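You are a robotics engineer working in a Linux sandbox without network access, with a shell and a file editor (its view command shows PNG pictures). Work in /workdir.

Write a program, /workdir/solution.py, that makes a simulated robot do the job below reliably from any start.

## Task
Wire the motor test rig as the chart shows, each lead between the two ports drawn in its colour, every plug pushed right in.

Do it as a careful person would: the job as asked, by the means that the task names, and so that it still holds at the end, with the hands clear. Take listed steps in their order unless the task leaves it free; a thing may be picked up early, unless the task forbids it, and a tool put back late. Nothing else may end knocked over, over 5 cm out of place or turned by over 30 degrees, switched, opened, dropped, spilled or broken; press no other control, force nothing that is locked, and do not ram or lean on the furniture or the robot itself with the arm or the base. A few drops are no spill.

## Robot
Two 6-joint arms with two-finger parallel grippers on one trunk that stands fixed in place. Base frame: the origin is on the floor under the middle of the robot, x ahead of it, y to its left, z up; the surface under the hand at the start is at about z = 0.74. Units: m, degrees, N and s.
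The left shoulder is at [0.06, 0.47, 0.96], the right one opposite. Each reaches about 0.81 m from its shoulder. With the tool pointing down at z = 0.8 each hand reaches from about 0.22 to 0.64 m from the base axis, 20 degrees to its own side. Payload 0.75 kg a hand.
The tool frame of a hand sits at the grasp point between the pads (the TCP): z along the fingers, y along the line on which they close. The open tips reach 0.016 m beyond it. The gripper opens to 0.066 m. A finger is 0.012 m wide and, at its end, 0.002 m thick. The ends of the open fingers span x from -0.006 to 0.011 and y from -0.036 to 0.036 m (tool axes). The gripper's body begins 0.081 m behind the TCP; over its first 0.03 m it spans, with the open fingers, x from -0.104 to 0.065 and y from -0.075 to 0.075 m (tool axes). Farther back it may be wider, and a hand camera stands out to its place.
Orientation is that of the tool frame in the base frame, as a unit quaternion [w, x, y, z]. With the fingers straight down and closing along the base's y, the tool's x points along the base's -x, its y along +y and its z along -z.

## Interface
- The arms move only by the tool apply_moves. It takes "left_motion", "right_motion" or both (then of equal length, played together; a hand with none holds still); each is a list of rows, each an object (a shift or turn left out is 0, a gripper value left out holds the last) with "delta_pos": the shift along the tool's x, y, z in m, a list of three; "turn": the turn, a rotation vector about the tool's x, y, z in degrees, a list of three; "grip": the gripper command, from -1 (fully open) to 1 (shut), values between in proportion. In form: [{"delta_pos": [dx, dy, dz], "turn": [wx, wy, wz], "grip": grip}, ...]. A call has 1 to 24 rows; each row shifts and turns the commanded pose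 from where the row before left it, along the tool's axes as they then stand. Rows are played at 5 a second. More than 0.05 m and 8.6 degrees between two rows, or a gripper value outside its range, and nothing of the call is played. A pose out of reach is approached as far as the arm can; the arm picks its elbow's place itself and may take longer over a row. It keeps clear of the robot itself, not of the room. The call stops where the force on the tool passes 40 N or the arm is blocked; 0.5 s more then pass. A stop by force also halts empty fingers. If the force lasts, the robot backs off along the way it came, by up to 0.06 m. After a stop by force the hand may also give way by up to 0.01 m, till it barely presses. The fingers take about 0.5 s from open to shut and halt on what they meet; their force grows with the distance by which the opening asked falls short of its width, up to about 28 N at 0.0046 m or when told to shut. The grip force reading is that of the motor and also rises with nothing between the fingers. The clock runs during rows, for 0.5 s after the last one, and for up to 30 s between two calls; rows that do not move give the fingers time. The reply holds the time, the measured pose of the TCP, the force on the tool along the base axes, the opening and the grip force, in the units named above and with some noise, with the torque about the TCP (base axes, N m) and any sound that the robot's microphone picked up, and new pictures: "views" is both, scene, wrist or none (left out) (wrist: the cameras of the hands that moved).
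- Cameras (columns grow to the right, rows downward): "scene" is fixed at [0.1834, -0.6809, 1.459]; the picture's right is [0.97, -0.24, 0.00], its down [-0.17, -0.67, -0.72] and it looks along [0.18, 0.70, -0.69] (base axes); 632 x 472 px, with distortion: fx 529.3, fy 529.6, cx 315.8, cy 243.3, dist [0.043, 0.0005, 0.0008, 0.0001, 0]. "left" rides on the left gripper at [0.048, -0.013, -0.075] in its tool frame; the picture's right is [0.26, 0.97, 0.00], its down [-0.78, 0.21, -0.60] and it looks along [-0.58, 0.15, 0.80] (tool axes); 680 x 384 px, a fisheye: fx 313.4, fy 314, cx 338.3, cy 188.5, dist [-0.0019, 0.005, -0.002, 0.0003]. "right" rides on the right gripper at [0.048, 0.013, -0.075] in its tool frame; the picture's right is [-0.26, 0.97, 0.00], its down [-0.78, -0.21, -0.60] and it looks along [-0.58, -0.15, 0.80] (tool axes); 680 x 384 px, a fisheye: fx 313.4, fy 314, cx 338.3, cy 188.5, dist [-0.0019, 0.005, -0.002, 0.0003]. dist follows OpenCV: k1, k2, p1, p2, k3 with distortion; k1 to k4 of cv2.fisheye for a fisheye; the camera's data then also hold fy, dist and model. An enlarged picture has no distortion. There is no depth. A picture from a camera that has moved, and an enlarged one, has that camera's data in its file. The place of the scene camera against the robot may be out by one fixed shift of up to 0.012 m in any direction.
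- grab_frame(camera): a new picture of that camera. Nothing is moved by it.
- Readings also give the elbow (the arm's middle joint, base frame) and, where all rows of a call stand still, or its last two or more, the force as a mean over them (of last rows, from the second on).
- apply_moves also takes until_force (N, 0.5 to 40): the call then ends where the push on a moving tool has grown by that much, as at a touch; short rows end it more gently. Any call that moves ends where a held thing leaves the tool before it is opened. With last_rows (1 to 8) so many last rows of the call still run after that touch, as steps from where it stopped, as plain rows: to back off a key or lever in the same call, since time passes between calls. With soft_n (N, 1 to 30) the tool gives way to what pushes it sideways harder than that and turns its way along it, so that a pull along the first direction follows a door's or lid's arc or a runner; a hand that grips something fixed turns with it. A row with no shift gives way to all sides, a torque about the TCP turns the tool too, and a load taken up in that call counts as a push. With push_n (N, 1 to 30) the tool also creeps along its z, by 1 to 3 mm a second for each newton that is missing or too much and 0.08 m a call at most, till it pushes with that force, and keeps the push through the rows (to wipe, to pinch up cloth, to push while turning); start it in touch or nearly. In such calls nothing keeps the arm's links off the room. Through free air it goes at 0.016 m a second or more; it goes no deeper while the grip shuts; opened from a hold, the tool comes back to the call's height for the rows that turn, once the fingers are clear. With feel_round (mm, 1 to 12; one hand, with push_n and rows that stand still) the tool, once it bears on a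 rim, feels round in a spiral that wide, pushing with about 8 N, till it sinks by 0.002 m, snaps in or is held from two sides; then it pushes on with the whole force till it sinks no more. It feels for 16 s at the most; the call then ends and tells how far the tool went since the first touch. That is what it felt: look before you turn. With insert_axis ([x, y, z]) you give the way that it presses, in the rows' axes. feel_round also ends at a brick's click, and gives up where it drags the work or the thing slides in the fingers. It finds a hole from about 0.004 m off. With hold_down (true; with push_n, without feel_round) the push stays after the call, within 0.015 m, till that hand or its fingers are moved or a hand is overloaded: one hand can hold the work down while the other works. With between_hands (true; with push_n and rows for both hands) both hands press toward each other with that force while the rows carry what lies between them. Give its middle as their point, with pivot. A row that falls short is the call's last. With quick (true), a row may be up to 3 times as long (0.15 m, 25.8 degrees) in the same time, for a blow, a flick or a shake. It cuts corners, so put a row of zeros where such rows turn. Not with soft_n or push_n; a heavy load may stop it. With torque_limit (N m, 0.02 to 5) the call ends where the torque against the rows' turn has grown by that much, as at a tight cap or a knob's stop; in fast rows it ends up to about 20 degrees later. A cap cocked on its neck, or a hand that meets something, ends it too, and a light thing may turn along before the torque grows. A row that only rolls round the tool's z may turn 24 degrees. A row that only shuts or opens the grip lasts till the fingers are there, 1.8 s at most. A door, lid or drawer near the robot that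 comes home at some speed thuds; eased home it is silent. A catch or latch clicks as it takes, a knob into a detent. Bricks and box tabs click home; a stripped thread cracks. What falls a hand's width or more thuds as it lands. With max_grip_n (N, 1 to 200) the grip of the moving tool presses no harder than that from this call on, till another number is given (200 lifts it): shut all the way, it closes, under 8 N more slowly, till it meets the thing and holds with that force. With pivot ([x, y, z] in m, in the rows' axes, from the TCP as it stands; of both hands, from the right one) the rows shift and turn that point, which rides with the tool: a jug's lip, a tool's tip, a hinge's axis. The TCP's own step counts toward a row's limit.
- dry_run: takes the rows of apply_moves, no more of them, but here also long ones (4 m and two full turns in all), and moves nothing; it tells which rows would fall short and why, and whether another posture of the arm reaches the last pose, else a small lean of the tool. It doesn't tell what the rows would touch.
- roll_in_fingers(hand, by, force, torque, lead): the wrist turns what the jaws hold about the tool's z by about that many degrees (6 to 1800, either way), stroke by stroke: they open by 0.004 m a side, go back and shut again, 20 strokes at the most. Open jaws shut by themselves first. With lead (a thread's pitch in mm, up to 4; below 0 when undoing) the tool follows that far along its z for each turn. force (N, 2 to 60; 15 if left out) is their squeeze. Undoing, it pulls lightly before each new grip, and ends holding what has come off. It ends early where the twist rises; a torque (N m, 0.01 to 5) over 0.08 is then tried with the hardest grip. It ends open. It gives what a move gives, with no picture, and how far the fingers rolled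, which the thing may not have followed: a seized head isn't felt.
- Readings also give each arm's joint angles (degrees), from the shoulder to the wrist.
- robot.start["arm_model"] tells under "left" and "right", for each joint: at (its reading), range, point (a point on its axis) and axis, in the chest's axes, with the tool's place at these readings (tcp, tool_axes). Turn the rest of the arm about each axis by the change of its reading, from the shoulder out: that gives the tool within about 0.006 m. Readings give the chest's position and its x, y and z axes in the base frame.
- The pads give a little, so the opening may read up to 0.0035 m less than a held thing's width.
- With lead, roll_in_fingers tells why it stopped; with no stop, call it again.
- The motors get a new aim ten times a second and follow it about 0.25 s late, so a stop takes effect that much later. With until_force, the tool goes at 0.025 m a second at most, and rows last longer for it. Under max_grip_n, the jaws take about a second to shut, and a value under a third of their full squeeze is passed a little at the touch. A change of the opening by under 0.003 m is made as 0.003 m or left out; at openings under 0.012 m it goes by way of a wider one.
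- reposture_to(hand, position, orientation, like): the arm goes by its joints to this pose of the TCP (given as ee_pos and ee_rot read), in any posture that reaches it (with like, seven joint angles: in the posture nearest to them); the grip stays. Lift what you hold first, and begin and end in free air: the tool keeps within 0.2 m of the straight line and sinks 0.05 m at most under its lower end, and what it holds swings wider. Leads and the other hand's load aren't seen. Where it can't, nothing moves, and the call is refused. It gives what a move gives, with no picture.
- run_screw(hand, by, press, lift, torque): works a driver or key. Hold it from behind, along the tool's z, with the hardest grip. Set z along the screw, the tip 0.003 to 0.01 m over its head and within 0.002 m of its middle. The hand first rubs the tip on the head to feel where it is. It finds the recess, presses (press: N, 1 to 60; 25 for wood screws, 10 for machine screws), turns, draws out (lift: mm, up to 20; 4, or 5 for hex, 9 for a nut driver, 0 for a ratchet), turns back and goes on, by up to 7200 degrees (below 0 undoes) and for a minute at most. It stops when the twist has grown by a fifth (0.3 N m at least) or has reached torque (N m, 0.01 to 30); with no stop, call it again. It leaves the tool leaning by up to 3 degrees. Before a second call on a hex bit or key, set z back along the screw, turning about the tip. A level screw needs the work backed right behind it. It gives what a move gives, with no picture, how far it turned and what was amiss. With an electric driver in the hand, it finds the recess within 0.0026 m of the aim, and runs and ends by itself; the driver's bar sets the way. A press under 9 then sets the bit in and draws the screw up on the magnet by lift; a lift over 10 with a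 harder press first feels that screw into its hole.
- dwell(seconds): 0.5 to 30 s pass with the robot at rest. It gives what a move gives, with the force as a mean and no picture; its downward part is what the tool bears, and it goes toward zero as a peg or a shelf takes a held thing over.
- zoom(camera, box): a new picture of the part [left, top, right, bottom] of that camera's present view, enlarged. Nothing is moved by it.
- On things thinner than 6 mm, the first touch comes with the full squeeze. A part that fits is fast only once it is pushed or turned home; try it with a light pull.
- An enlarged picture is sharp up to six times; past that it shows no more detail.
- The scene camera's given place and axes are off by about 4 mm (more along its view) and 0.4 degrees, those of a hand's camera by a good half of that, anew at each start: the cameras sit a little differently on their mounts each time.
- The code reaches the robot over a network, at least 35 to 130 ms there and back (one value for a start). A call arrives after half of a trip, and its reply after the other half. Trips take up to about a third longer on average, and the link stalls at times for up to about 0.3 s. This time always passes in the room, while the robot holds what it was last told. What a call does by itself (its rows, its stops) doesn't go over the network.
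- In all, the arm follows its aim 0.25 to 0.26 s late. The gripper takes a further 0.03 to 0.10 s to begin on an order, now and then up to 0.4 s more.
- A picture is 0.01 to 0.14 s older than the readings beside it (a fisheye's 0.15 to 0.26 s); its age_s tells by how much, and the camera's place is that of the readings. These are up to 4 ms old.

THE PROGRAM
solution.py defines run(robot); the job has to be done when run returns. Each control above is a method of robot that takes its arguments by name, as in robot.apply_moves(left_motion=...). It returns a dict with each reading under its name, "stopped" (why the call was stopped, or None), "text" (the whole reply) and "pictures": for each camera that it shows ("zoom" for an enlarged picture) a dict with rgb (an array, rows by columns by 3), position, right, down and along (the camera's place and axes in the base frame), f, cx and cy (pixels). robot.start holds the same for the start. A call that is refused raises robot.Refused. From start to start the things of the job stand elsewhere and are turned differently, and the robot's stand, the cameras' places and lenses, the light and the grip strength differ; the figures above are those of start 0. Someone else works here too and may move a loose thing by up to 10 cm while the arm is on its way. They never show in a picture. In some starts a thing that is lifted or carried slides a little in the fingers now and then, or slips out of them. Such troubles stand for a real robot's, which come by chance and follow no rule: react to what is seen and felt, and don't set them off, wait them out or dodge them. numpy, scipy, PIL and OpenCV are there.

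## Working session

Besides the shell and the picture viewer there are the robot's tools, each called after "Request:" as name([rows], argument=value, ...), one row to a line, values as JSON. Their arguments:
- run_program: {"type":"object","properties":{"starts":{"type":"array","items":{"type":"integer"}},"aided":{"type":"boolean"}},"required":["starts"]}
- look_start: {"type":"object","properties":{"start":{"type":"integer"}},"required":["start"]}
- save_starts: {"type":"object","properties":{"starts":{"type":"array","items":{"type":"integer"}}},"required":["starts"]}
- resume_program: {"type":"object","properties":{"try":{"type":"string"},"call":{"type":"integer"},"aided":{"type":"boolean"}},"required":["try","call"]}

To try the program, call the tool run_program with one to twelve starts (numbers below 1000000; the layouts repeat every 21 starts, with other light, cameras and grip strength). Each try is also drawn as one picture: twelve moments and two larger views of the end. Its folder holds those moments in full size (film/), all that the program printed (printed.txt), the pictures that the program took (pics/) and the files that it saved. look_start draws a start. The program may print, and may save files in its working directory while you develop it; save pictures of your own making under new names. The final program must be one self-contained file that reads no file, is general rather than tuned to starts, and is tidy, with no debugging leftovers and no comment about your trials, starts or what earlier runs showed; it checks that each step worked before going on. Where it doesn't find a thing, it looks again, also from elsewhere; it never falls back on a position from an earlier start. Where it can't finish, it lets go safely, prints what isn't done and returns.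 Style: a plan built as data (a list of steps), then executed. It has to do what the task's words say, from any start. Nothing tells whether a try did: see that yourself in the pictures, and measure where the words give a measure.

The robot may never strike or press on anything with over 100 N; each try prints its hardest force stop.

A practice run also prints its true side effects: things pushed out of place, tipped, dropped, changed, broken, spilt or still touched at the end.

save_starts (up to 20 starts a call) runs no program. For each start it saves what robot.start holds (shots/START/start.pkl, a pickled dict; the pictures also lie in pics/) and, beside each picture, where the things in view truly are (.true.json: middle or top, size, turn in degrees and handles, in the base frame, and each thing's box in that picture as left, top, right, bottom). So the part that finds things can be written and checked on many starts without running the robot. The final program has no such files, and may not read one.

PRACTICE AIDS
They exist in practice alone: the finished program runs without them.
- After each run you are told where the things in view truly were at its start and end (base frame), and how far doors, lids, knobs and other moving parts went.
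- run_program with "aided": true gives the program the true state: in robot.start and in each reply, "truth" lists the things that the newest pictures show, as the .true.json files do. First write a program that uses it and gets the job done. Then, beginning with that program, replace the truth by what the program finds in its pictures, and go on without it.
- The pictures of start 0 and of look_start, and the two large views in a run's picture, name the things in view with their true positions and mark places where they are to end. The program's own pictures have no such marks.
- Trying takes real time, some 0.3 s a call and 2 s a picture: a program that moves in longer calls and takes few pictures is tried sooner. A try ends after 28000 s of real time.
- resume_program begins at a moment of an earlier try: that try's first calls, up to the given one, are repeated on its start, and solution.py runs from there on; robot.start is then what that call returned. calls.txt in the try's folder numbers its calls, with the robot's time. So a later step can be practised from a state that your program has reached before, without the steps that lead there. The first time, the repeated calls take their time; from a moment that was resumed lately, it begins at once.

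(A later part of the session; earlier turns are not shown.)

```bash
cd /workdir; wc -l src/*.py; cat src/a_base.py src/c_arm.py
```

```text
  179 src/a_base.py
  464 src/b_view.py
  311 src/c_arm.py
   36 src/d_chart.py
  809 src/e_job.py
   40 src/f_plan.py
 1839 total
"""Wire the motor test rig as its chart shows.

The hand cameras do all the seeing. The rings round the ports serve as landmarks, from
which the rig's place and the arms' joint errors are estimated together. Each plug is
found by its colour and outline, gripped by its body, measured in the fingers, lined up
with its port by sight and pushed until it snaps in; then it is looked at from above. A
lead is hoisted clear of the others before its first plug goes in, so that it comes to
lie on top of them.

Lengths are in m and forces in N. Joint angles and rotation vectors are in radians, other
angles in degrees. A pose is a 4 x 4 matrix.
"""
import itertools
from collections import Counter
from dataclasses import dataclass, replace

import cv2
import numpy as np

X, Y, Z = np.eye(3)
TABLE = 0.74
COLOURS = ("red", "black", "white", "yellow", "green", "blue")

# The ports from left to right: name, distance to the right of the controller's middle,
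# colour of the box.
PORTS = (
    ("SUPPLY +", -0.293, "white"), ("SUPPLY -", -0.253, "white"), ("THROTTLE OUT", -0.158, "yellow"),
    ("CONTROLLER +", -0.0825, "blue"), ("CONTROLLER -", -0.0495, "blue"), ("CONTROLLER IN", -0.0165, "blue"),
    ("CONTROLLER A", 0.0165, "blue"), ("CONTROLLER B", 0.0495, "blue"), ("CONTROLLER C", 0.0825, "blue"),
    ("MOTOR U", 0.165, "dark"), ("MOTOR V", 0.198, "dark"), ("MOTOR W", 0.231, "dark"),
)
PORT_ACROSS = np.array([port[1] for port in PORTS])
PORT_HEIGHT = TABLE + 0.045
RING_RADIUS = 0.008

# A plug's frame sits in the middle of its body, with x along the pin.
BODY_HALF_LENGTH = 0.014
BODY_HALF_WIDTH = 0.006
BODY_ROUNDING = 0.002
SLEEVE_LENGTH = 0.010

# Outline of a fingertip (tool frame, from the inner face of the +y finger): up the front
# edge, across the end, and up the outer rear edge.
FINGER_EDGES = np.array([
    [[-0.0161, 0.004, -0.024], [-0.0017, 0.0, 0.0158]],
    [[-0.0017, 0.0, 0.0158], [0.008, 0.0, 0.016]],
    [[0.008, 0.002, 0.016], [0.013, 0.013, -0.009]],
])
# Sections through a finger: z, x of its front and of its back, thickness.
FINGER_SECTIONS = np.array([(-0.05, -0.026, 0.025, 0.032), (-0.02, -0.015, 0.015, 0.018),
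                            (0.0, -0.008, 0.011, 0.009), (0.016, -0.002, 0.008, 0.002)])
FULL_OPENING = 0.066


class Setback(Exception):
    """A step did not work; it may be tried again."""


class Snag(Setback):
    """The hand, or the lead that it holds, may be caught on something."""


# ---------------------------------------------------------------- geometry

def unit(v):
    return v / np.linalg.norm(v, axis=-1, keepdims=True)


def ramp(x, zero, one):
    return np.clip((x - zero) / (one - zero), 0, 1)


def rotation(vector):
    return cv2.Rodrigues(np.asarray(vector, float))[0]


def rotation_vector(matrix):
    axis = 0.5 * np.array([matrix[2, 1] - matrix[1, 2], matrix[0, 2] - matrix[2, 0], matrix[1, 0] - matrix[0, 1]])
    sine, cosine = np.linalg.norm(axis), (np.trace(matrix) - 1) / 2
    if cosine < -0.99:
        return cv2.Rodrigues(np.ascontiguousarray(matrix))[0].ravel()
    return axis * np.arctan2(sine, cosine) / max(sine, 1e-15)


def about(axis, degrees):
    return rotation(axis * np.radians(degrees))


def pose(position=(0, 0, 0), axes=np.eye(3)):
    result = np.eye(4)
    result[:3, :3], result[:3, 3] = axes, position
    return result


def pose_from_reading(position, quaternion):
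    sine = np.linalg.norm(quaternion[1:])
    angle = 2 * np.arctan2(sine, quaternion[0])
    return pose(position, rotation(np.array(quaternion[1:]) * angle / max(sine, 1e-15)))


def quaternion_of(frame):
    turn = rotation_vector(frame[:3, :3])
    angle = np.linalg.norm(turn)
    return [float(np.cos(angle / 2)), *(turn * np.sin(angle / 2) / max(angle, 1e-15)).tolist()]


def inverse(frame):
    return pose(-frame[:3, :3].T @ frame[:3, 3], frame[:3, :3].T)


def placed(frame, points):
    return np.asarray(points) @ frame[:3, :3].T + frame[:3, 3]


def shifted(frame, shift):
    return pose(frame[:3, 3] + shift, frame[:3, :3])


def difference(target, frame):
    """Shift and turn (base axes) that take a frame to the target."""
    return np.r_[target[:3, 3] - frame[:3, 3], rotation_vector(target[:3, :3] @ frame[:3, :3].T)]


def nudged(frame, step):
    return pose(frame[:3, 3] + step[:3], rotation(step[3:]) @ frame[:3, :3])


def distance(a, b):
    return np.linalg.norm(a[:3, 3] - b[:3, 3])


def leaning(pitch):
    """Tool axes with the fingers down, leaning towards +x by so many degrees."""
    return about(Y, -pitch) @ np.diag([-1.0, 1.0, -1.0])


def grid(first, second, reach_first, reach_second, step):
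    a, b = np.meshgrid(np.arange(-reach_first, reach_first + 1e-9, step),
                       np.arange(-reach_second, reach_second + 1e-9, step))
    return a.reshape(-1, 1) * first + b.reshape(-1, 1) * second


def outline(eye, corners, radius, step):
    """Silhouette of a rounded convex solid: points on it and their outward normals."""
    ahead = unit(corners.mean(0) - eye)
    side = unit(np.cross(ahead, [0.3, 0.5, 0.1]))
    flat = (corners - eye) @ np.c_[side, np.cross(ahead, side)] / ((corners - eye) @ ahead)[:, None]
    hull = corners[cv2.convexHull(flat.astype(np.float32) * 1000, returnPoints=False)[:, 0]]
    following = np.roll(hull, -1, 0)
    sight = unit(hull - eye)
    normals = unit(np.cross(following - eye, hull - eye))
    before = np.roll(normals, 1, 0)
    round_corner = np.cross(sight, before)
    lengths = np.linalg.norm(np.cross(following - hull, sight), axis=1)
    bends = np.arccos(np.clip((normals * before).sum(1), -1, 1))
    points, outward = [], []
    for i in range(len(hull)):
        count = round(lengths[i] / step)
        t = (np.arange(count)[:, None] + 0.5) / max(count, 1)
        points.append(hull[i] + t * (following[i] - hull[i]))
        outward.append(np.tile(normals[i], (count, 1)))
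        count = round(1.5 * bends[i] * radius / step)
        t = (np.arange(count)[:, None] + 0.5) / max(count, 1) * bends[i]
        points.append(np.tile(hull[i], (count, 1)))
        outward.append(before[i] * np.cos(t) + round_corner[i] * np.sin(t))
    outward = np.concatenate(outward)
    return np.concatenate(points) + outward * radius, outward


def robust_solution(rows, offsets, weights, scale, prior, prior_offset):
    """Least squares that gives little weight to offsets more than `scale` off the fit."""
    solution = np.zeros(rows.shape[1])
    for widen in (4, 2, 1, 1, 1, 1):
        kept = weights / (1 + ((offsets - rows @ solution) / (scale * widen)) ** 2) ** 2
        information = rows.T @ (rows * kept[:, None])
        solution = np.linalg.solve(information + prior, rows.T @ (kept * offsets) + prior @ prior_offset)
    return solution, information


# ---------------------------------------------------------------- arms

JOINTS = [0, 1, 3, 4, 5, 6]  # the third joint reading belongs to no joint
JOINT_ERROR = np.radians([1.0, 0.7, 0.9, 2.2, 1.8, 2.2])  # how far a reading is off for good
JOINT_SLACK = np.radians([0.2, 0.06, 0.08, 0.06, 0.09, 0.06])  # and how far from pose to pose
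JOINT_STIFFNESS = np.array([160, 90, 400, 80, 190, 14])  # N m per radian
FRAME_FRONT, FRAME_TOP = 0.253, 0.865  # a hand that is lower keeps its heel ahead of the robot's own frame


class Arm:
    """One arm. Poses given to it and taken from it are true ones, with its errors allowed for."""

    def __init__(self, robot, name):
        start, model = robot.start, robot.start["arm_model"][name]
        chest = pose(start["chest position"], np.array(start["chest axes"]).T)
        self.robot, self.name, self.side = robot, name, 1 if name == "left" else -1
        self.model_angles = np.radians(model["at"])[JOINTS]
        self.limits = np.radians(model["range"])[JOINTS]
        self.pivots = placed(chest, model["point"])[JOINTS]
        self.hinges = unit(np.array(model["axis"])[JOINTS] @ chest[:3, :3].T)
        u, _, v = np.linalg.svd(chest[:3, :3] @ np.array(model["tool_axes"]).T)
        self.model_tool = pose(placed(chest, model["tcp"]), u @ v)
        self.error = np.zeros(9)  # of the six joints, then of the tool's place
        self.slack = np.zeros(6)
        self.lag_bias = np.zeros((2, 6))
        self.rising = np.ones(6, bool)
        self.adrift = True  # whether the commanded pose is known only roughly
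        self.heard = ""
        self.read(start)
        self.command = self.forward(self.angles)[0]
        picture = start["pictures"][name]
        self.given_mount = inverse(self.command) @ self.camera_pose(picture)
        self.mount = self.given_mount
        self.finder = View(picture, self.tool, self.mount, self.opening)

    @staticmethod
    def camera_pose(picture):
        u, _, v = np.linalg.svd(np.array([picture["right"], picture["down"], picture["along"]]).T)
        return pose(picture["position"], u @ v)

    def read(self, reply):
        measured = pose_from_reading(reply[self.name + "_ee_pos"], reply[self.name + "_ee_rot"])
        self.angles = self.solve(measured, np.radians(reply[self.name + "_joint angles"])[JOINTS])
        self.opening = reply[self.name + "_finger_gap"]
        self.heard += reply.get("heard") or ""

    def forward(self, angles):
        """The tool's pose at these joint angles, and its Jacobian."""
        axes, shift, hinges, pivots = np.eye(3), np.zeros(3), [], []
        for hinge, pivot, angle in zip(self.hinges, self.pivots, angles - self.model_angles):
            hinges.append(axes @ hinge)
            pivots.append(axes @ pivot + shift)
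            axes = axes @ rotation(hinge * angle)
            shift = pivots[-1] - axes @ pivot
        tool = pose(shift, axes) @ self.model_tool
        return tool, np.c_[np.cross(hinges, tool[:3, 3] - pivots), hinges].T

    def solve(self, target, angles):
        """The joint angles next to the given ones that come nearest to the target."""
        for _ in range(30):
            tool, jacobian = self.forward(angles)
            miss = difference(target, tool)
            if np.abs(miss).max() < 1e-5:
                break
            step = np.linalg.solve(jacobian.T @ jacobian + 1e-5 * np.eye(6), jacobian.T @ miss)
            angles = angles + step * min(1, 0.4 / np.abs(step).max())
        return angles

    def true_pose(self, angles):
        return self.forward(angles + self.error[:6] + self.slack)[0] @ pose(self.error[6:])

    @property
    def tool(self):
        return self.true_pose(self.angles)

    def angles_for(self, target, near):
        """The joint readings with the tool truly at the target, or None if it gets no nearer than a centimetre."""
        offset = self.error[:6] + self.slack
        angles = self.solve(target @ pose(-self.error[6:]), near + offset) - offset
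        angles = np.clip(angles, self.limits[:, 0] + 0.03, self.limits[:, 1] - 0.03)
        return angles if (np.abs(difference(target, self.true_pose(angles))) < [0.01] * 3 + [0.05] * 3).all() else None

    def wrist_reach(self, target):
        """Distance from the shoulder to the wrist with the tool at the target."""
        wrist = placed(target @ inverse(self.model_tool), self.pivots[4])
        return np.linalg.norm(wrist - self.pivots[1])

    def posture(self, target):
        """The joint readings for the target with the elbow up and the wrist untwisted, or None."""
        if self.wrist_reach(target) > 0.59:
            return None
        home, radial = (tool[:3, 3] - self.pivots[1] for tool in (self.model_tool, target))
        swing = np.arctan2(radial[1], radial[0]) - np.arctan2(home[1], home[0])
        twist = np.arctan2(-target[0, 1], target[1, 1]) - swing
        near = self.model_angles.copy()
        near[0] += swing * np.sign(self.hinges[0, 2])
        near[5] = (near[5] + twist * np.sign(self.hinges[5, 2]) + np.pi) % (2 * np.pi) - np.pi
        return self.angles_for(target, near)

    def strain(self, target):
        """How awkward a pose is: 0 is easy, over 1 is best avoided, infinite is out of reach."""
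        angles = self.posture(target)
        if angles is None or ((angles < self.limits[:, 0] + 0.05) | (angles > self.limits[:, 1] - 0.05)).any():
            return np.inf
        _, _, elbow, _, bend, twist = np.degrees(angles)
        heel = placed(self.forward(angles)[0], -0.065 * Z)
        room = heel[0] - FRAME_FRONT if target[2, 3] < FRAME_TOP else 1
        if room < 0 or elbow > 152:
            return np.inf
        excess = ((self.wrist_reach(target) - 0.53) / 0.04, (28 - bend) / 14, (abs(twist) - 150) / 15,
                  (elbow - 142) / 8, (0.015 - room) / 0.015)
        return (np.maximum(excess, 0) ** 2).sum()

    def lag(self, angles, rising):
        """How far the joints come to rest from their command, by weight and friction."""
        reach = self.wrist_reach(self.forward(angles)[0])
        when_rising = np.radians([-0.13, -0.15 + 0.75 * reach, 0.0, -0.15, -0.2, -0.1]) + self.lag_bias[1]
        when_falling = np.radians([0.13, 0.55 + 3.95 * reach, 0.5, 0.15, 0.33, 0.1]) + self.lag_bias[0]
        return np.where(rising, when_rising, when_falling)

    def path_to(self, targets, step):
        path, start, angles = [], self.tool, self.angles
        for target in targets:
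            way = difference(target, start)
            count = int(max(np.linalg.norm(way[:3]), 0.22 * np.linalg.norm(way[3:])) / step) + 1
            for i in range(1, count + 1):
                angles = self.angles_for(nudged(start, way * i / count), angles)
                if angles is None:
                    raise Setback(f"the {self.name} arm cannot reach")
                path.append(angles)
            start = target
        return path

    def commands_for(self, path):
        """The commands under which the soft joints follow the path."""
        commands, before = [], self.angles
        for angles in path:
            self.rising = np.where(np.abs(angles - before) > 3e-4, angles > before, self.rising)
            commands.append(angles - self.lag(angles, self.rising))
            before = angles
        return commands

    def move(self, *targets, step=0.025, opening=None, free=True):
        """Go in straight lines through the targets. `free` says that nothing will be touched."""
        path = self.path_to(targets, step)
        self.play(self.commands_for(path), opening=opening)
        if free and not self.adrift:
            miss = np.clip(self.angles - path[-1], -0.012, 0.012)
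            self.lag_bias += 0.4 * miss
            self.lag_bias[self.rising.astype(int), range(6)] += 0.2 * miss
            shared = np.clip(self.lag_bias.mean(0), -0.06, 0.06)
            self.lag_bias = shared + np.clip(self.lag_bias - self.lag_bias.mean(0), -0.008, 0.008)

    def push(self, targets, point, start_force, end_force):
        """Pass through the targets while the force exerted at a point of the tool changes to the end force."""
        path = self.path_to(targets, 0.002 if len(targets) == 1 else 0.01)
        path += path[-1:] * (4 - len(path))
        commands = self.commands_for(path)
        for i, (command, angles) in enumerate(zip(commands, path)):
            force = start_force + (end_force - start_force) * min(1, (i + 1) / 4)
            tool, jacobian = self.forward(angles + self.error[:6])
            command += jacobian.T @ np.r_[force, np.cross(tool[:3, :3] @ point, force)] / JOINT_STIFFNESS
        self.play(commands)

    def play(self, commands, opening=None, rest=1):
        """Set the fingers' opening, then send joint commands as rows, followed by rows of rest."""
        rows, poses, last = [], [], self.command
        if opening is not None:
            rows, poses = [{"grip": 1 - 2 * opening / FULL_OPENING}], [last]
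        for angles in commands:
            way, start = difference(self.forward(angles)[0], last), last
            count = int(max(np.linalg.norm(way[:3]) / 0.047, np.linalg.norm(way[3:]) / 0.14)) + 1
            for i in range(1, count + 1):
                following = nudged(start, way * i / count)
                change = inverse(last) @ following
                rows.append({"delta_pos": change[:3, 3].tolist(),
                             "turn": np.degrees(rotation_vector(change[:3, :3])).tolist()})
                poses.append(following)
                last = following
        rows += [{} for _ in range(rest)]
        poses += [last] * rest
        for first in range(0, len(rows), 24):
            reply = self.robot.apply_moves(**{self.name + "_motion": rows[first:first + 24]})
            self.read(reply)
            self.command = poses[first:first + 24][-1]
            if reply["stopped"] or "out of reach" in reply["text"]:
                lag = 0 if reply["stopped"] else self.lag(self.angles, self.rising)
                self.command, self.adrift = self.forward(self.angles - lag)[0], True
                raise Snag(f"the {self.name} arm was stopped: {reply['stopped'] or 'out of reach'}")

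    def settle_command(self):
        """In free air, command the present pose outright, so that later rows start from a known one."""
        here, like = self.forward(self.angles)[0], np.insert(np.degrees(self.angles), 2, 0)
        try:
            reply = self.robot.reposture_to(hand=self.name, position=here[:3, 3].tolist(),
                                            orientation=quaternion_of(here), like=like.tolist())
        except self.robot.Refused:
            return
        self.read(reply)
        self.command, self.adrift = here, bool(reply["stopped"])

    def grip(self, opening):
        self.play([], opening=opening, rest=2)

    def look(self, point=None, half_width=None):
        """A picture of this hand's camera: the whole one, or enlarged about a point."""
        if point is None:
            picture = self.robot.grab_frame(camera=self.name)["pictures"][self.name]
        else:
            self.finder.mount = self.mount
            self.finder.set_tool(self.tool)
            size = np.array(self.finder.rgb.shape[1::-1])
            half = min(half_width / self.finder.pixel_size(point), size[1] / 2)
            middle = np.clip(self.finder.project(point), half, size - half)
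            box = np.r_[middle - half, middle + half].round().astype(int).tolist()
            picture = self.robot.zoom(camera=self.name, box=box)["pictures"]["zoom"]
        self.angles = self.solve(self.camera_pose(picture) @ inverse(self.given_mount), self.angles)
        return View(picture, self.tool, self.mount, self.opening)


# ---------------------------------------------------------------- the rig as a landmark

class Rig:
    """Kalman filter over the rig's place (x, y, heading) and both arms' errors."""

    def __init__(self, arms):
        self.state = np.r_[0.5, 0.05, 0.0, np.zeros(18)]
        self.covariance = np.diag(np.r_[0.2, 0.3, 0.15, np.tile(np.r_[JOINT_ERROR, [0.0015] * 3], 2)] ** 2)
        self.share = {arm: slice(3 + 9 * i, 12 + 9 * i) for i, arm in enumerate(arms)}

    @property
    def frame(self):
        """At table height under the controller's middle, with x into the panels."""
        return pose([*self.state[:2], TABLE], rotation(Z * self.state[2]))

    def port(self, index):
        return self.frame @ pose([0, -PORT_ACROSS[index], PORT_HEIGHT - TABLE])

    def ring_rows(self, arm, index):
        """How a port's place, as the arm sees it, changes with the state and the joints' slack."""
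        tool, jacobian = arm.forward(arm.angles + arm.error[:6] + arm.slack)
        place = self.port(index)[:3, 3]
        by_joint = -jacobian[:3] - np.cross(jacobian[3:].T, place - tool[:3, 3]).T
        rows = np.zeros((3, len(self.state) + 6))
        rows[:, :3] = np.c_[X, Y, np.cross(Z, place - self.frame[:3, 3])]
        rows[:, self.share[arm]] = np.c_[by_joint, -tool[:3, :3]]
        rows[:, -6:] = by_joint
        return rows

    def covariance_with_slack(self):
        covariance = np.diag(np.r_[0 * self.state, JOINT_SLACK ** 2])
        covariance[:-6, :-6] = self.covariance
        return covariance

    def observe(self, arm, view, ports=range(len(PORTS)), solids=()):
        """Measure the rings in a new picture and learn from them; returns the ports seen."""
        covariance = self.covariance_with_slack()
        rows = {index: self.ring_rows(arm, index) for index in ports}
        doubt = {index: np.sqrt(np.diag(row @ covariance @ row.T)[1:].max()) for index, row in rows.items()}
        places = [self.port(index)[:3, 3] for index in range(len(PORTS))]
        if min(doubt.values(), default=0) > 0.004:
            places = find_port_row(view, np.array(places), 0.005 + 3 * np.array(list(doubt.values())).max())
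            if places is None:
                return []
            doubt = dict.fromkeys(ports, 0.001)
        rings = {}
        for index in ports:
            if doubt[index] < 0.005 and view.shows(places[index], -0.03):
                ring = measure_ring(view, places[index], self.frame[:3, :3], 0.002 + 2 * doubt[index], solids)
                if ring:
                    to_tool = inverse(view.tool)
                    rings[index] = placed(to_tool, ring[0]), to_tool[:3, :3] @ ring[1] @ view.tool[:3, :3]
        while rings:
            worst = self.learn(arm, rings)
            if worst is None:
                break
            del rings[worst]
        view.set_tool(arm.tool)
        return list(rings)

    def learn(self, arm, rings):
        """Update the filter, unless a ring does not fit: then only say which it is."""
        before, slack = np.r_[self.state, np.zeros(6)], arm.slack
        prior = np.linalg.inv(self.covariance_with_slack())
        estimate = before
        for _ in range(5):
            self.adopt(arm, estimate)
            information, pull, misfit = prior.copy(), prior @ (before - estimate), {}
            tool = arm.tool
            for index, (centre, covariance) in rings.items():
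                rows = self.ring_rows(arm, index)
                weight = np.linalg.inv(tool[:3, :3] @ covariance @ tool[:3, :3].T)
                miss = placed(tool, centre) - self.port(index)[:3, 3]
                information += rows.T @ weight @ rows
                pull += rows.T @ weight @ miss
                misfit[index] = miss @ weight @ miss
            estimate = estimate + np.linalg.solve(information, pull)
        worst = max(misfit, key=misfit.get)
        if misfit[worst] > 25 or (estimate - before) @ prior @ (estimate - before) > 60:
            self.adopt(arm, np.r_[before[:-6], slack])
            return worst
        self.adopt(arm, estimate)
        self.covariance = np.linalg.inv(information)[:-6, :-6]
        return None

    def adopt(self, arm, estimate):
        self.state, arm.slack = estimate[:-6], estimate[-6:]
        for each, share in self.share.items():
            each.error = self.state[share]
```

```bash
cd /workdir; cat src/e_job.py | head -420
```

```text
# ---------------------------------------------------------------- the job

TRAVEL_HEIGHT = TABLE + 0.105
CARRY_HEIGHT = TABLE + 0.085
HOIST_HEIGHT = TABLE + 0.42  # a lead that is held here hangs clear of the table
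LANDING_REACH = 0.06  # how far beyond the robot's middle an arm can let down a hanging plug
PAD = np.array([0.003, 0.0, 0.0125])  # the spot of the pads that should lie on the plug's axis
WORK_OPENING = 0.022
EMPTY_OPENING = 0.002  # fingers that have shut further than this hold nothing
SLEEVE_OPENING = 0.006
FLAT_OPENINGS = (0.0085, 0.012)  # of fingers that are shut on a plug's sides
EDGEWISE_OPENINGS = (0.014, 0.0165)  # and across its diagonal
ENTERED = 0.0038  # depth from which a pin is surely in the hole and not on its rim
# Forces in the order tried: until a plug snaps in, after that, and to get it out.
PUSHES, LAST_PUSHES, PULLS = (3, 13, 16, 16, 19, 22, 25), (18, 22, 25), (0, -7, -10, -13, -16)
SURE, LIKELY, GLIMPSED = 0.7, 0.55, 0.35  # scores of a sighting
BEARABLE = 2.0  # cost up to which a plug goes to its port without being laid down on the way
ATTEMPTS = 24

# What the hands keep clear of, as boxes in the rig's frame: the rig's cases, the motor,
# the chart, and whatever stands to the right of the table.
OBSTACLES = (((0, -0.265, 0), (0.3, 0.34, 0.092)), ((0.01, -0.11, 0), (0.3, 0.11, 0.107)),
             ((0.03, -0.222, 0), (0.08, -0.174, 0.16)), ((0.1, -0.265, 0), (0.4, 0.34, 0.5)),
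             ((-1, -2, -1), (1, -0.59, 1)))

# Views of the ports: distance from the panels, to the arm's own side, over the table; yaw and pitch.
NEAR_VIEWS = ((0.16, 0.12, 0.16, -10, 26), (0.15, 0.2, 0.15, -20, 20), (0.11, 0.14, 0.11, -35, 20),
              (0.1, 0.08, 0.11, 20, 25))

# Ways to grip: where along the plug, height of the fingertips over its underside, opening
# on the way down. The later ones get past cords and plugs that lie beside or across it.
STYLES = ((-0.002, 0.0025, 0.024), (-0.007, 0.0025, 0.021), (0.003, 0.0025, 0.021),
          (-0.002, 0.005, 0.019), (-0.009, 0.005, 0.019), (0.006, 0.005, 0.019))
# For a plug in a port: by its body, and round its sleeve, so that the fingers bear on the body's rear.
BODY_STYLE, SLEEVE_STYLE = (-0.002, 0.0005, 0.024), (-0.023, 0.0, 0.022)


@dataclass
class Grip:
    cost: float
    arm: Arm = None
    pitch: float = 20.0
    roll: float = 0.0
    style: tuple = STYLES[0]

    def pose_on(self, plug):
        """The tool's pose for taking the plug."""
        spot, clearance, opening = self.style
        dip = np.clip(-np.degrees(np.arcsin(plug[2, 0])), -15, 15)
        points, upright = hand_points(opening - 0.004), pose(axes=leaning(self.pitch - dip))
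        lift = clearance - BODY_HALF_WIDTH - placed(upright, points)[:, 2].min()
        upright = shifted(upright, [-placed(upright, PAD)[0], 0, lift])
        tool = pose(placed(plug, X * spot), about(Z, heading_of(plug)) @ about(X, self.roll)) @ upright
        return shifted(tool, Z * max(0, TABLE + 0.001 - placed(tool, points)[:, 2].min()))


def hand_points(opening):
    """Points on the outside of the fingers and the gripper's body, in the tool frame."""
    finger = [(x, opening / 2 + thickness, z) for z, *xs, thickness in FINGER_SECTIONS for x in xs]
    body = [(x, y, -0.081) for x in np.linspace(-0.104, 0.065, 7) for y in (0.0, 0.04, 0.075)]
    points = np.array(finger + body)
    return np.r_[points, points * [1, -1, 1]]


def depth_in_fingers(points, opening):
    """How deep the deepest of these points (tool frame) lies in the fingers or between them."""
    x, y, z = points.T
    front, back, thickness = (np.interp(z, FINGER_SECTIONS[:, 0], column) for column in FINGER_SECTIONS.T[1:])
    return np.min([x - front, back - x, opening / 2 + thickness - np.abs(y), FINGER_SECTIONS[-1, 0] - z], 0).max()


def usual_hold(pitch):
    """A plug's pose in the tool frame when it is gripped as intended."""
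    return inverse(Grip(0, pitch=pitch).pose_on(lying(0, 0, 0))) @ lying(0, 0, 0)


def levelled(hold):
    """The hold with the plug turned about its pin so that its sides face the fingers."""
    return hold @ pose(axes=about(X, np.degrees(np.arctan2(hold[1, 2], hold[1, 1]))))


def lying(x, y, heading):
    return pose([x, y, TABLE + BODY_HALF_WIDTH], about(Z, heading))


def over(tool, height):
    return shifted(tool, Z * (height - tool[2, 3]))


class Job:
    def __init__(self, robot):
        self.robot = robot
        self.arms = Arm(robot, "left"), Arm(robot, "right")
        self.rig = Rig(self.arms)
        self.wiring = {}  # colour -> its two ports
        self.loose = {colour: [] for colour in COLOURS}  # poses of the plugs seen on the table
        self.last_place = {}  # colour -> where to begin a search
        self.seated = set()  # ports whose plug is right in
        self.doubtful = set()  # ports in which there may be a plug that is not right in
        self.unsnapped = set()  # ports whose plug has been pushed and not heard to snap in
        self.remedies = Counter()  # port -> how often its plug has been found not to be right in
        self.working = None
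        self.hold = None  # pose of the plug in the working hand, in the tool frame
        self.taken_at = None  # the tool's pose when it took that plug, if that was off the table
        self.clutter = None  # round the place that was last looked at
        self.resting_map = None  # of a place where a held plug could be put back
        self.tried = []  # place and style of each grip so far on the present lead
        self.laid = []  # places at which its plugs have been laid so far
        self.undisturbed = set()  # ports that have been checked since a plug was last handled

    # ---- getting about

    def park(self, arm):
        self.travel(arm, pose([0.33, max(0.4 * arm.side, self.rig.state[1] - 0.49), TABLE + 0.24], leaning(0)))

    def stand_clear(self, arm):
        if arm.opening < FULL_OPENING - 0.004:
            self.release(arm)
        self.park(arm)

    def use(self, arm):
        """Make room for this arm by parking the other."""
        if self.working is not arm:
            self.park(self.arms[arm is self.arms[0]])
            self.working = arm

    def travel(self, arm, target, height=TRAVEL_HEIGHT):
        """Go up, across in front of the rig, and down to the target."""
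        start, rig = arm.tool, self.rig.frame
        ends = [over(tool, max(height, tool[2, 3])) for tool in (start, target)]
        if arm.adrift:
            arm.move(ends[0], step=0.012)
            arm.settle_command()
            start = ends[0]
        if distance(start, target) < 0.03 and np.linalg.norm(difference(target, start)[3:]) < 0.2:
            return arm.move(target)
        depths = [placed(inverse(rig), tool[:3, 3])[0] + 0.06 for tool in ends]
        across = ends
        if max(depths) > 0.05 and abs(start[1, 3] - target[1, 3]) > 0.06:
            across = [shifted(tool, -rig[:3, 0] * max(depth, 0)) for tool, depth in zip(ends, depths)]
        posture = arm.posture(target)
        if posture is not None and abs(posture[5] - arm.angles[5]) > 2:
            middle = (across[0][:3, 3] + across[1][:3, 3]) / 2
            across = [across[0], pose(middle, arm.true_pose((posture + arm.angles) / 2)[:3, :3]), across[1]]
        way = [start, ends[0], *across, ends[1], target]
        arm.move(*[b for a, b in zip(way, way[1:]) if np.abs(difference(b, a)).max() > 0.002])

    def crowding(self, tool, opening):
        """How deep the hand would reach into an obstacle or a seated plug."""
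        points = placed(inverse(self.rig.frame) @ tool, hand_points(opening))
        depths = [np.minimum(points - low, high - points).min(1).max() for low, high in OBSTACLES]
        if self.seated:
            plugs = [(-along, -PORT_ACROSS[port], PORT_HEIGHT - TABLE)
                     for port in self.seated for along in (0.006, 0.016, 0.026, 0.036)]
            depths.append(depth_in_fingers(placed(inverse(tool) @ self.rig.frame, plugs), opening) + BODY_HALF_WIDTH)
        return max(depths)

    def with_room(self, tool, margin):
        """The pose, moved up and back as far as the open hand needs to have that much room."""
        for _ in range(20):
            if self.crowding(tool, FULL_OPENING) > -margin:
                tool = shifted(tool, [-0.004, 0, 0.006])
        return tool

    def effort(self, arm, tool):
        """The cost of working at this pose: the arm's strain and the hand's nearness to the rig."""
        crowding = self.crowding(tool, WORK_OPENING)
        return np.inf if crowding > 0 else arm.strain(tool) + max(0, crowding + 0.006) / 0.003

    # ---- looking

    def find_camera(self, arm):
        """Find where the hand's camera truly sits against the fingers."""
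        self.use(arm)
        for y in (0.34, 0.26, 0.18, 0.3, 0.22, 0.12):
            self.travel(arm, pose([0.34, y * arm.side, TABLE + 0.12], leaning(-10)))
            shift = camera_offset(arm.look(placed(arm.tool, [0, 0, 0.005]), 0.052))
            if shift is not None:
                arm.mount = shifted(arm.given_mount, shift)
                return
        raise Setback(f"the {arm.name} camera does not show its fingers clearly")

    def calibrate(self, arm):
        """Learn the rig's place and the arm's errors from one view of all ports and some near ones."""
        before = self.rig.state.copy(), self.rig.covariance.copy()
        for y, yaw in ((0.06, 0), (0.16, -15), (0.04, 15), (0.25, 0), (0.1, -5)):
            self.travel(arm, pose([0.33, y * arm.side, TABLE + 0.18], about(Z, yaw * arm.side) @ leaning(32)))
            if len(self.rig.observe(arm, arm.look())) >= 7:
                counts = []
                for back, aside, height, turn, pitch in NEAR_VIEWS:
                    place = [self.rig.state[0] - back, aside * arm.side, TABLE + height]
                    self.travel(arm, pose(place, about(Z, turn * arm.side) @ leaning(pitch)))
                    counts.append(len(self.rig.observe(arm, arm.look())))
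                if sorted(counts)[1] >= 3:
                    return
            self.rig.adopt(arm, np.r_[before[0], np.zeros(6)])
            self.rig.covariance = before[1]
        raise Setback(f"the {arm.name} camera does not find the ports")

    def read_chart(self):
        """Point a hand at the chart and note which ports each colour joins."""
        arm = self.working
        middle = placed(self.rig.frame @ CHART, [0, 0, 0])
        for y, height, pitch in ((0.08, 0.22, 79), (0.14, 0.27, 68), (0.03, 0.18, 84), (0.2, 0.2, 72)):
            place = np.array([0.34, y * arm.side, TABLE + height])
            yaw = np.degrees(np.arctan2(middle[1] - place[1], middle[0] - place[0] + 0.07))
            self.travel(arm, pose(place, about(Z, yaw) @ leaning(pitch)))
            self.wiring = wiring_on_chart(arm.look(middle, 0.22), self.rig.frame @ CHART)
            if self.wiring:
                return
        raise Setback("the chart cannot be read")

    def empty_ports(self):
        return sorted(set(range(len(PORTS))) - self.seated - self.doubtful)

    def free_spots(self, view, spots):
        """Those spots whose line of sight meets neither the rig nor a seated plug."""
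        to_rig, free = inverse(self.rig.frame), []
        eye = placed(to_rig, view.eye)
        for spot in spots:
            place = placed(to_rig, spot)
            crossing = eye + (place - eye) * np.clip(-eye[0] / (place - eye)[0], 0, 1)
            if place[0] > -0.004 and any(-0.268 < y < 0.343 for y in (place[1], crossing[1])):
                continue
            plugs = [placed(self.rig.port(i), -X * BODY_HALF_LENGTH) - view.eye for i in self.seated]
            if all(np.linalg.norm(np.cross(plug, unit(spot - view.eye))) > 0.014 for plug in plugs):
                free.append(spot)
        return free

    def look_down(self, point, arms=None):
        """A view of the table round a point, or None if no hand gets there."""
        options = []
        for arm, pitch, yaw in itertools.product(arms or self.arms, (5, -5, 15, 25), (0, 25)):
            axes = pose(axes=about(Z, -yaw * arm.side) @ leaning(pitch))
            ahead = arm.mount[:3, 3] + 0.225 * unit(np.array([-0.42, -0.13 * np.sign(arm.mount[1, 3]), 1]))
            tool = shifted(axes, [point[0], point[1], TABLE] - placed(axes, ahead))
            tool = over(tool, max(tool[2, 3], TRAVEL_HEIGHT))
            cost = arm.strain(tool) + abs(pitch - 5) / 30 + yaw / 40 + 0.3 * (arm is not self.working)
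            options.append((cost + 6 * ramp(self.crowding(tool, FULL_OPENING), -0.02, -0.002), arm, tool))
        cost, arm, tool = min(options, key=lambda option: option[0])
        if cost > 5:
            return None
        self.use(arm)
        self.travel(arm, tool)
        if arm.opening < FULL_OPENING - 0.004:
            arm.grip(FULL_OPENING)
        view = arm.look(np.array([point[0] + 0.01, point[1], TABLE]), 0.115)
        self.rig.observe(arm, view, self.empty_ports())
        return view

    def note_plugs(self, point, colours, least=SURE):
        """Look at the table round a point and note the plugs of these colours there."""
        view = self.look_down(point)
        if view and len(colours) == 1:
            self.clutter = self.resting_map = Clutter(view, point)
        for colour in colours if view else ():
            found = find_plugs(view, colour, self.free_spots(view, plug_spots(view, colour, point, 0.17)))
            found = [plug.pose for plug in found if plug.score > least]
            self.loose[colour] = found + [
                old for old in self.loose[colour]
                if not view.shows(placed(old, [X * 0.035, -X * 0.035]), 0.05).all()
                and all(distance(old, new) > 0.012 for new in found)]

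    def survey(self):
        for y in np.arange(0.46, -0.4, -0.12):
            self.note_plugs([self.rig.state[0] - 0.11, y], COLOURS)

    def search(self, colour, radius=np.inf):
        """Look over the table, outwards from where the lead last was, until a loose plug shows."""
        face, middle = self.rig.state[:2]
        start = self.last_place.get(colour, np.array([face - 0.1, middle]))[:2]
        if self.loose[colour]:
            start = np.mean([plug[:2, 3] for plug in self.loose[colour]], 0)
        points = [(face - back, middle + y) for back in (0.07, 0.19) for y in np.arange(-0.48, 0.55, 0.125)]
        points += [(face + 0.05, middle + y) for y in (0.42, -0.35)]
        points = sorted((point for point in points if np.linalg.norm(point - start) < radius),
                        key=lambda point: np.linalg.norm(point - start))
        for least, count in ((SURE, 2), (LIKELY, len(points))):
            for point in [(np.clip(start[0], 0.3, face - 0.07), start[1])] + points[:count]:
                self.note_plugs(point, [colour], least)
                if self.loose[colour]:
                    return

    def look_closely(self, arm, colour, plug):
        """Find again, from close by, the plug that was last seen at that pose: its pose now, or None."""
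        view = arm.look(plug[:3, 3], 0.07)
        self.rig.observe(arm, view, self.empty_ports())
        self.clutter = Clutter(view, plug[:3, 3])
        spots = self.free_spots(view, plug_spots(view, colour, plug[:3, 3], 0.09))
        found = find_plugs(view, colour, spots, [Sighting(plug, 0.7)])
        likely = [each.pose for each in found if each.score > LIKELY]
        return min(likely, key=lambda each: distance(each, plug), default=None)

    def look_at_hold(self, arm):
        return arm.look(placed(arm.tool @ self.hold, 0.005 * X), 0.036)

    def measure_hold(self, colour, view):
        """Fit the held plug to the picture, further off if it has slid in the fingers; returns the score."""
        roll, spread = 0, (0.0015, 0.0005, 0.0015, 0.02, 0.06, 0.02)
        if view.opening > EDGEWISE_OPENINGS[0]:
            roll, spread = 45, (0.0015, 0.001, 0.001, 0.12, 0.04, 0.04)

        def fitted(along, up, tilt):
            slid = pose([along, 0, up], about(Y, tilt) @ about(X, roll))
            return fit_plug(view, colour, view.tool @ levelled(self.hold) @ slid, spread)

        best = fitted(0, 0, 0)
        if best.score < 0.6:
            for slide in itertools.product((-0.004, 0, 0.004), (-0.003, 0, 0.003), (-10, 0, 10)):
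                other = fitted(*slide)
                if other.score > best.score + 0.05:
                    best = other
        if best.score > GLIMPSED:
            self.hold = inverse(view.tool) @ best.pose
        return best.score

    # ---- taking and laying down

    def seat_pose(self, port, hold, roll, gap=0.0):
        """The tool's pose with the held plug in line with the port, short of home by the gap."""
        return self.rig.port(port) @ pose(-X * (BODY_HALF_LENGTH + gap), about(X, roll)) @ inverse(levelled(hold))

    def best_roll(self, arm, port, hold):
        """(cost, degrees) of the least awkward turn about the pin for going into the port."""
        return min((self.effort(arm, self.seat_pose(port, hold, roll)) + (roll / 20) ** 2, roll)
                   for roll in np.arange(0, 25, 6) * -arm.side)

    def server(self, port):
        """The best grip for a plug that is in the port."""
        options = [(self.best_roll(arm, port, usual_hold(20)), arm) for arm in self.arms]
        return min((Grip(cost, arm, roll=roll) for (cost, roll), arm in options), key=lambda grip: grip.cost)

    def best_grip(self, plug, port=None):
        """The best way to take the plug; if a port is given, so that it can go straight in there."""
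        options = [Grip(np.inf)]
        least = 0 if port is None else self.server(port).cost
        for arm, pitch in itertools.product(self.arms, (15, 20, 25, 30) + ((-10, 0, 10) if port is None else ())):
            cost = ((pitch - 20) / 15) ** 2 + (0 if port is None else self.best_roll(arm, port, usual_hold(pitch))[0])
            for roll in (0, -8, 8) if cost < np.inf else ():
                grip = Grip(cost - least + abs(roll) / 8, arm, pitch, roll)
                grip.cost += self.effort(arm, grip.pose_on(plug))
                options.append(grip)
        return min(options, key=lambda grip: grip.cost)

    def tried_at(self, plug):
        return [style for place, style in self.tried if distance(place, plug) < 0.008]

    def best_style(self, grip, plug):
        """(drawback, style) of the style of grip that is least hindered and has not been tried there."""
        def drawback(style):
            spot, clearance, opening = style
            covered = self.clutter.share(plug, (spot - 0.007, spot + 0.007), (0.0095, opening / 2 + 0.004))
            crowded = self.crowding(replace(grip, style=style).pose_on(plug), opening) + 0.003
            repeats = sum(0.3 + (style == other) for other in self.tried_at(plug))
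            return (covered * (6 if clearance < 0.004 else 3) + 0.15 * STYLES.index(style) + repeats
                    + max(crowded, 0) / 0.002)

        return min((drawback(style), style) for style in STYLES)

    def forget(self, colour, plug):
        self.loose[colour] = [other for other in self.loose[colour] if distance(other, plug) > 0.011]

    def approach(self, grip, colour, plug):
        """Bring the hand over the plug, following it if it has moved; returns its pose as seen from there."""
        self.use(grip.arm)
        for _ in range(3):
            self.forget(colour, plug)
            self.last_place[colour] = plug[:3, 3]
            above = shifted(grip.pose_on(plug), 0.05 * Z - 0.01 * plug[:3, 0])
            self.travel(grip.arm, self.with_room(above, 0.006))
            expected, plug = plug, self.look_closely(grip.arm, colour, plug)
            if plug is None:
                self.tried.append((expected, None))
                raise Setback(f"the {colour} plug is not where it was seen")
            self.forget(colour, plug)
            if distance(plug, expected) < 0.012 and plug[:3, 0] @ expected[:3, 0] > 0.97:
                grip.style = self.best_style(grip, plug)[1]
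                self.tried.append((plug, grip.style))
                return plug
            if self.effort(grip.arm, grip.pose_on(plug)) > BEARABLE:
                break
        self.loose[colour].append(plug)
        self.tried.append((plug, None))
        raise Setback(f"the {colour} plug has moved")

    def straddle(self, grip, colour, plug):
        """Come down on the plug from just above it; returns the pose it will have in the fingers as they close."""
        arm, tool = grip.arm, grip.pose_on(plug)
        self.undisturbed.clear()
        self.taken_at = None
        arm.move(shifted(tool, 0.028 * Z), step=0.012, opening=grip.style[2])
        arm.move(shifted(tool, 0.011 * Z), step=0.008)
        view, spread = arm.look(plug[:3, 3], 0.036), (0.003, 0.003, 0.002, 0.1, 0.05, 0.06)
        between = fit_plug(view, colour, plug, spread, (0.004, 0.003, 0.002, 0.001, 0.0007))
        if between.score < 0.4:
            raise Setback(f"the {colour} plug is not between the fingers")
        if overlaid_share(view, colour, between.pose) > 0.1 and len(self.tried_at(plug)) < len(STYLES):
            self.tried += [(plug, style) for style in STYLES]
            raise Setback(f"a cord lies over the {colour} plug")
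        tool = grip.pose_on(between.pose)
        for _ in range(2):
            arm.move(tool, step=0.005, free=False)
            if distance(tool, arm.tool) < 0.0018:
                break
        hold = inverse(arm.tool) @ between.pose
        return pose(hold[:3, 3] * [1, 0, 1], rotation(Y * np.arctan2(hold[2, 0], -hold[0, 0])) @ leaning(0))

    def grasp(self, grip, colour, plug):
        """Shut the fingers on the plug's body, and on nothing else."""
        arm, hold = grip.arm, self.straddle(grip, colour, plug)
        arm.grip(0)
        if not any(low < arm.opening < high for low, high in (FLAT_OPENINGS, EDGEWISE_OPENINGS)):
            raise Setback(f"the fingers closed to {arm.opening * 1000:.1f} mm on the {colour} plug")
        self.hold = hold
        if arm.opening > EDGEWISE_OPENINGS[0] and self.measure_hold(colour, self.look_at_hold(arm)) < 0.65:
            self.hold = None
            raise Setback(f"a cord may be pinched with the {colour} plug")

    def pick(self, grip, colour, plug):
        """Take the plug off the table, drawing it out backwards if a cord may lie over its pin."""
```

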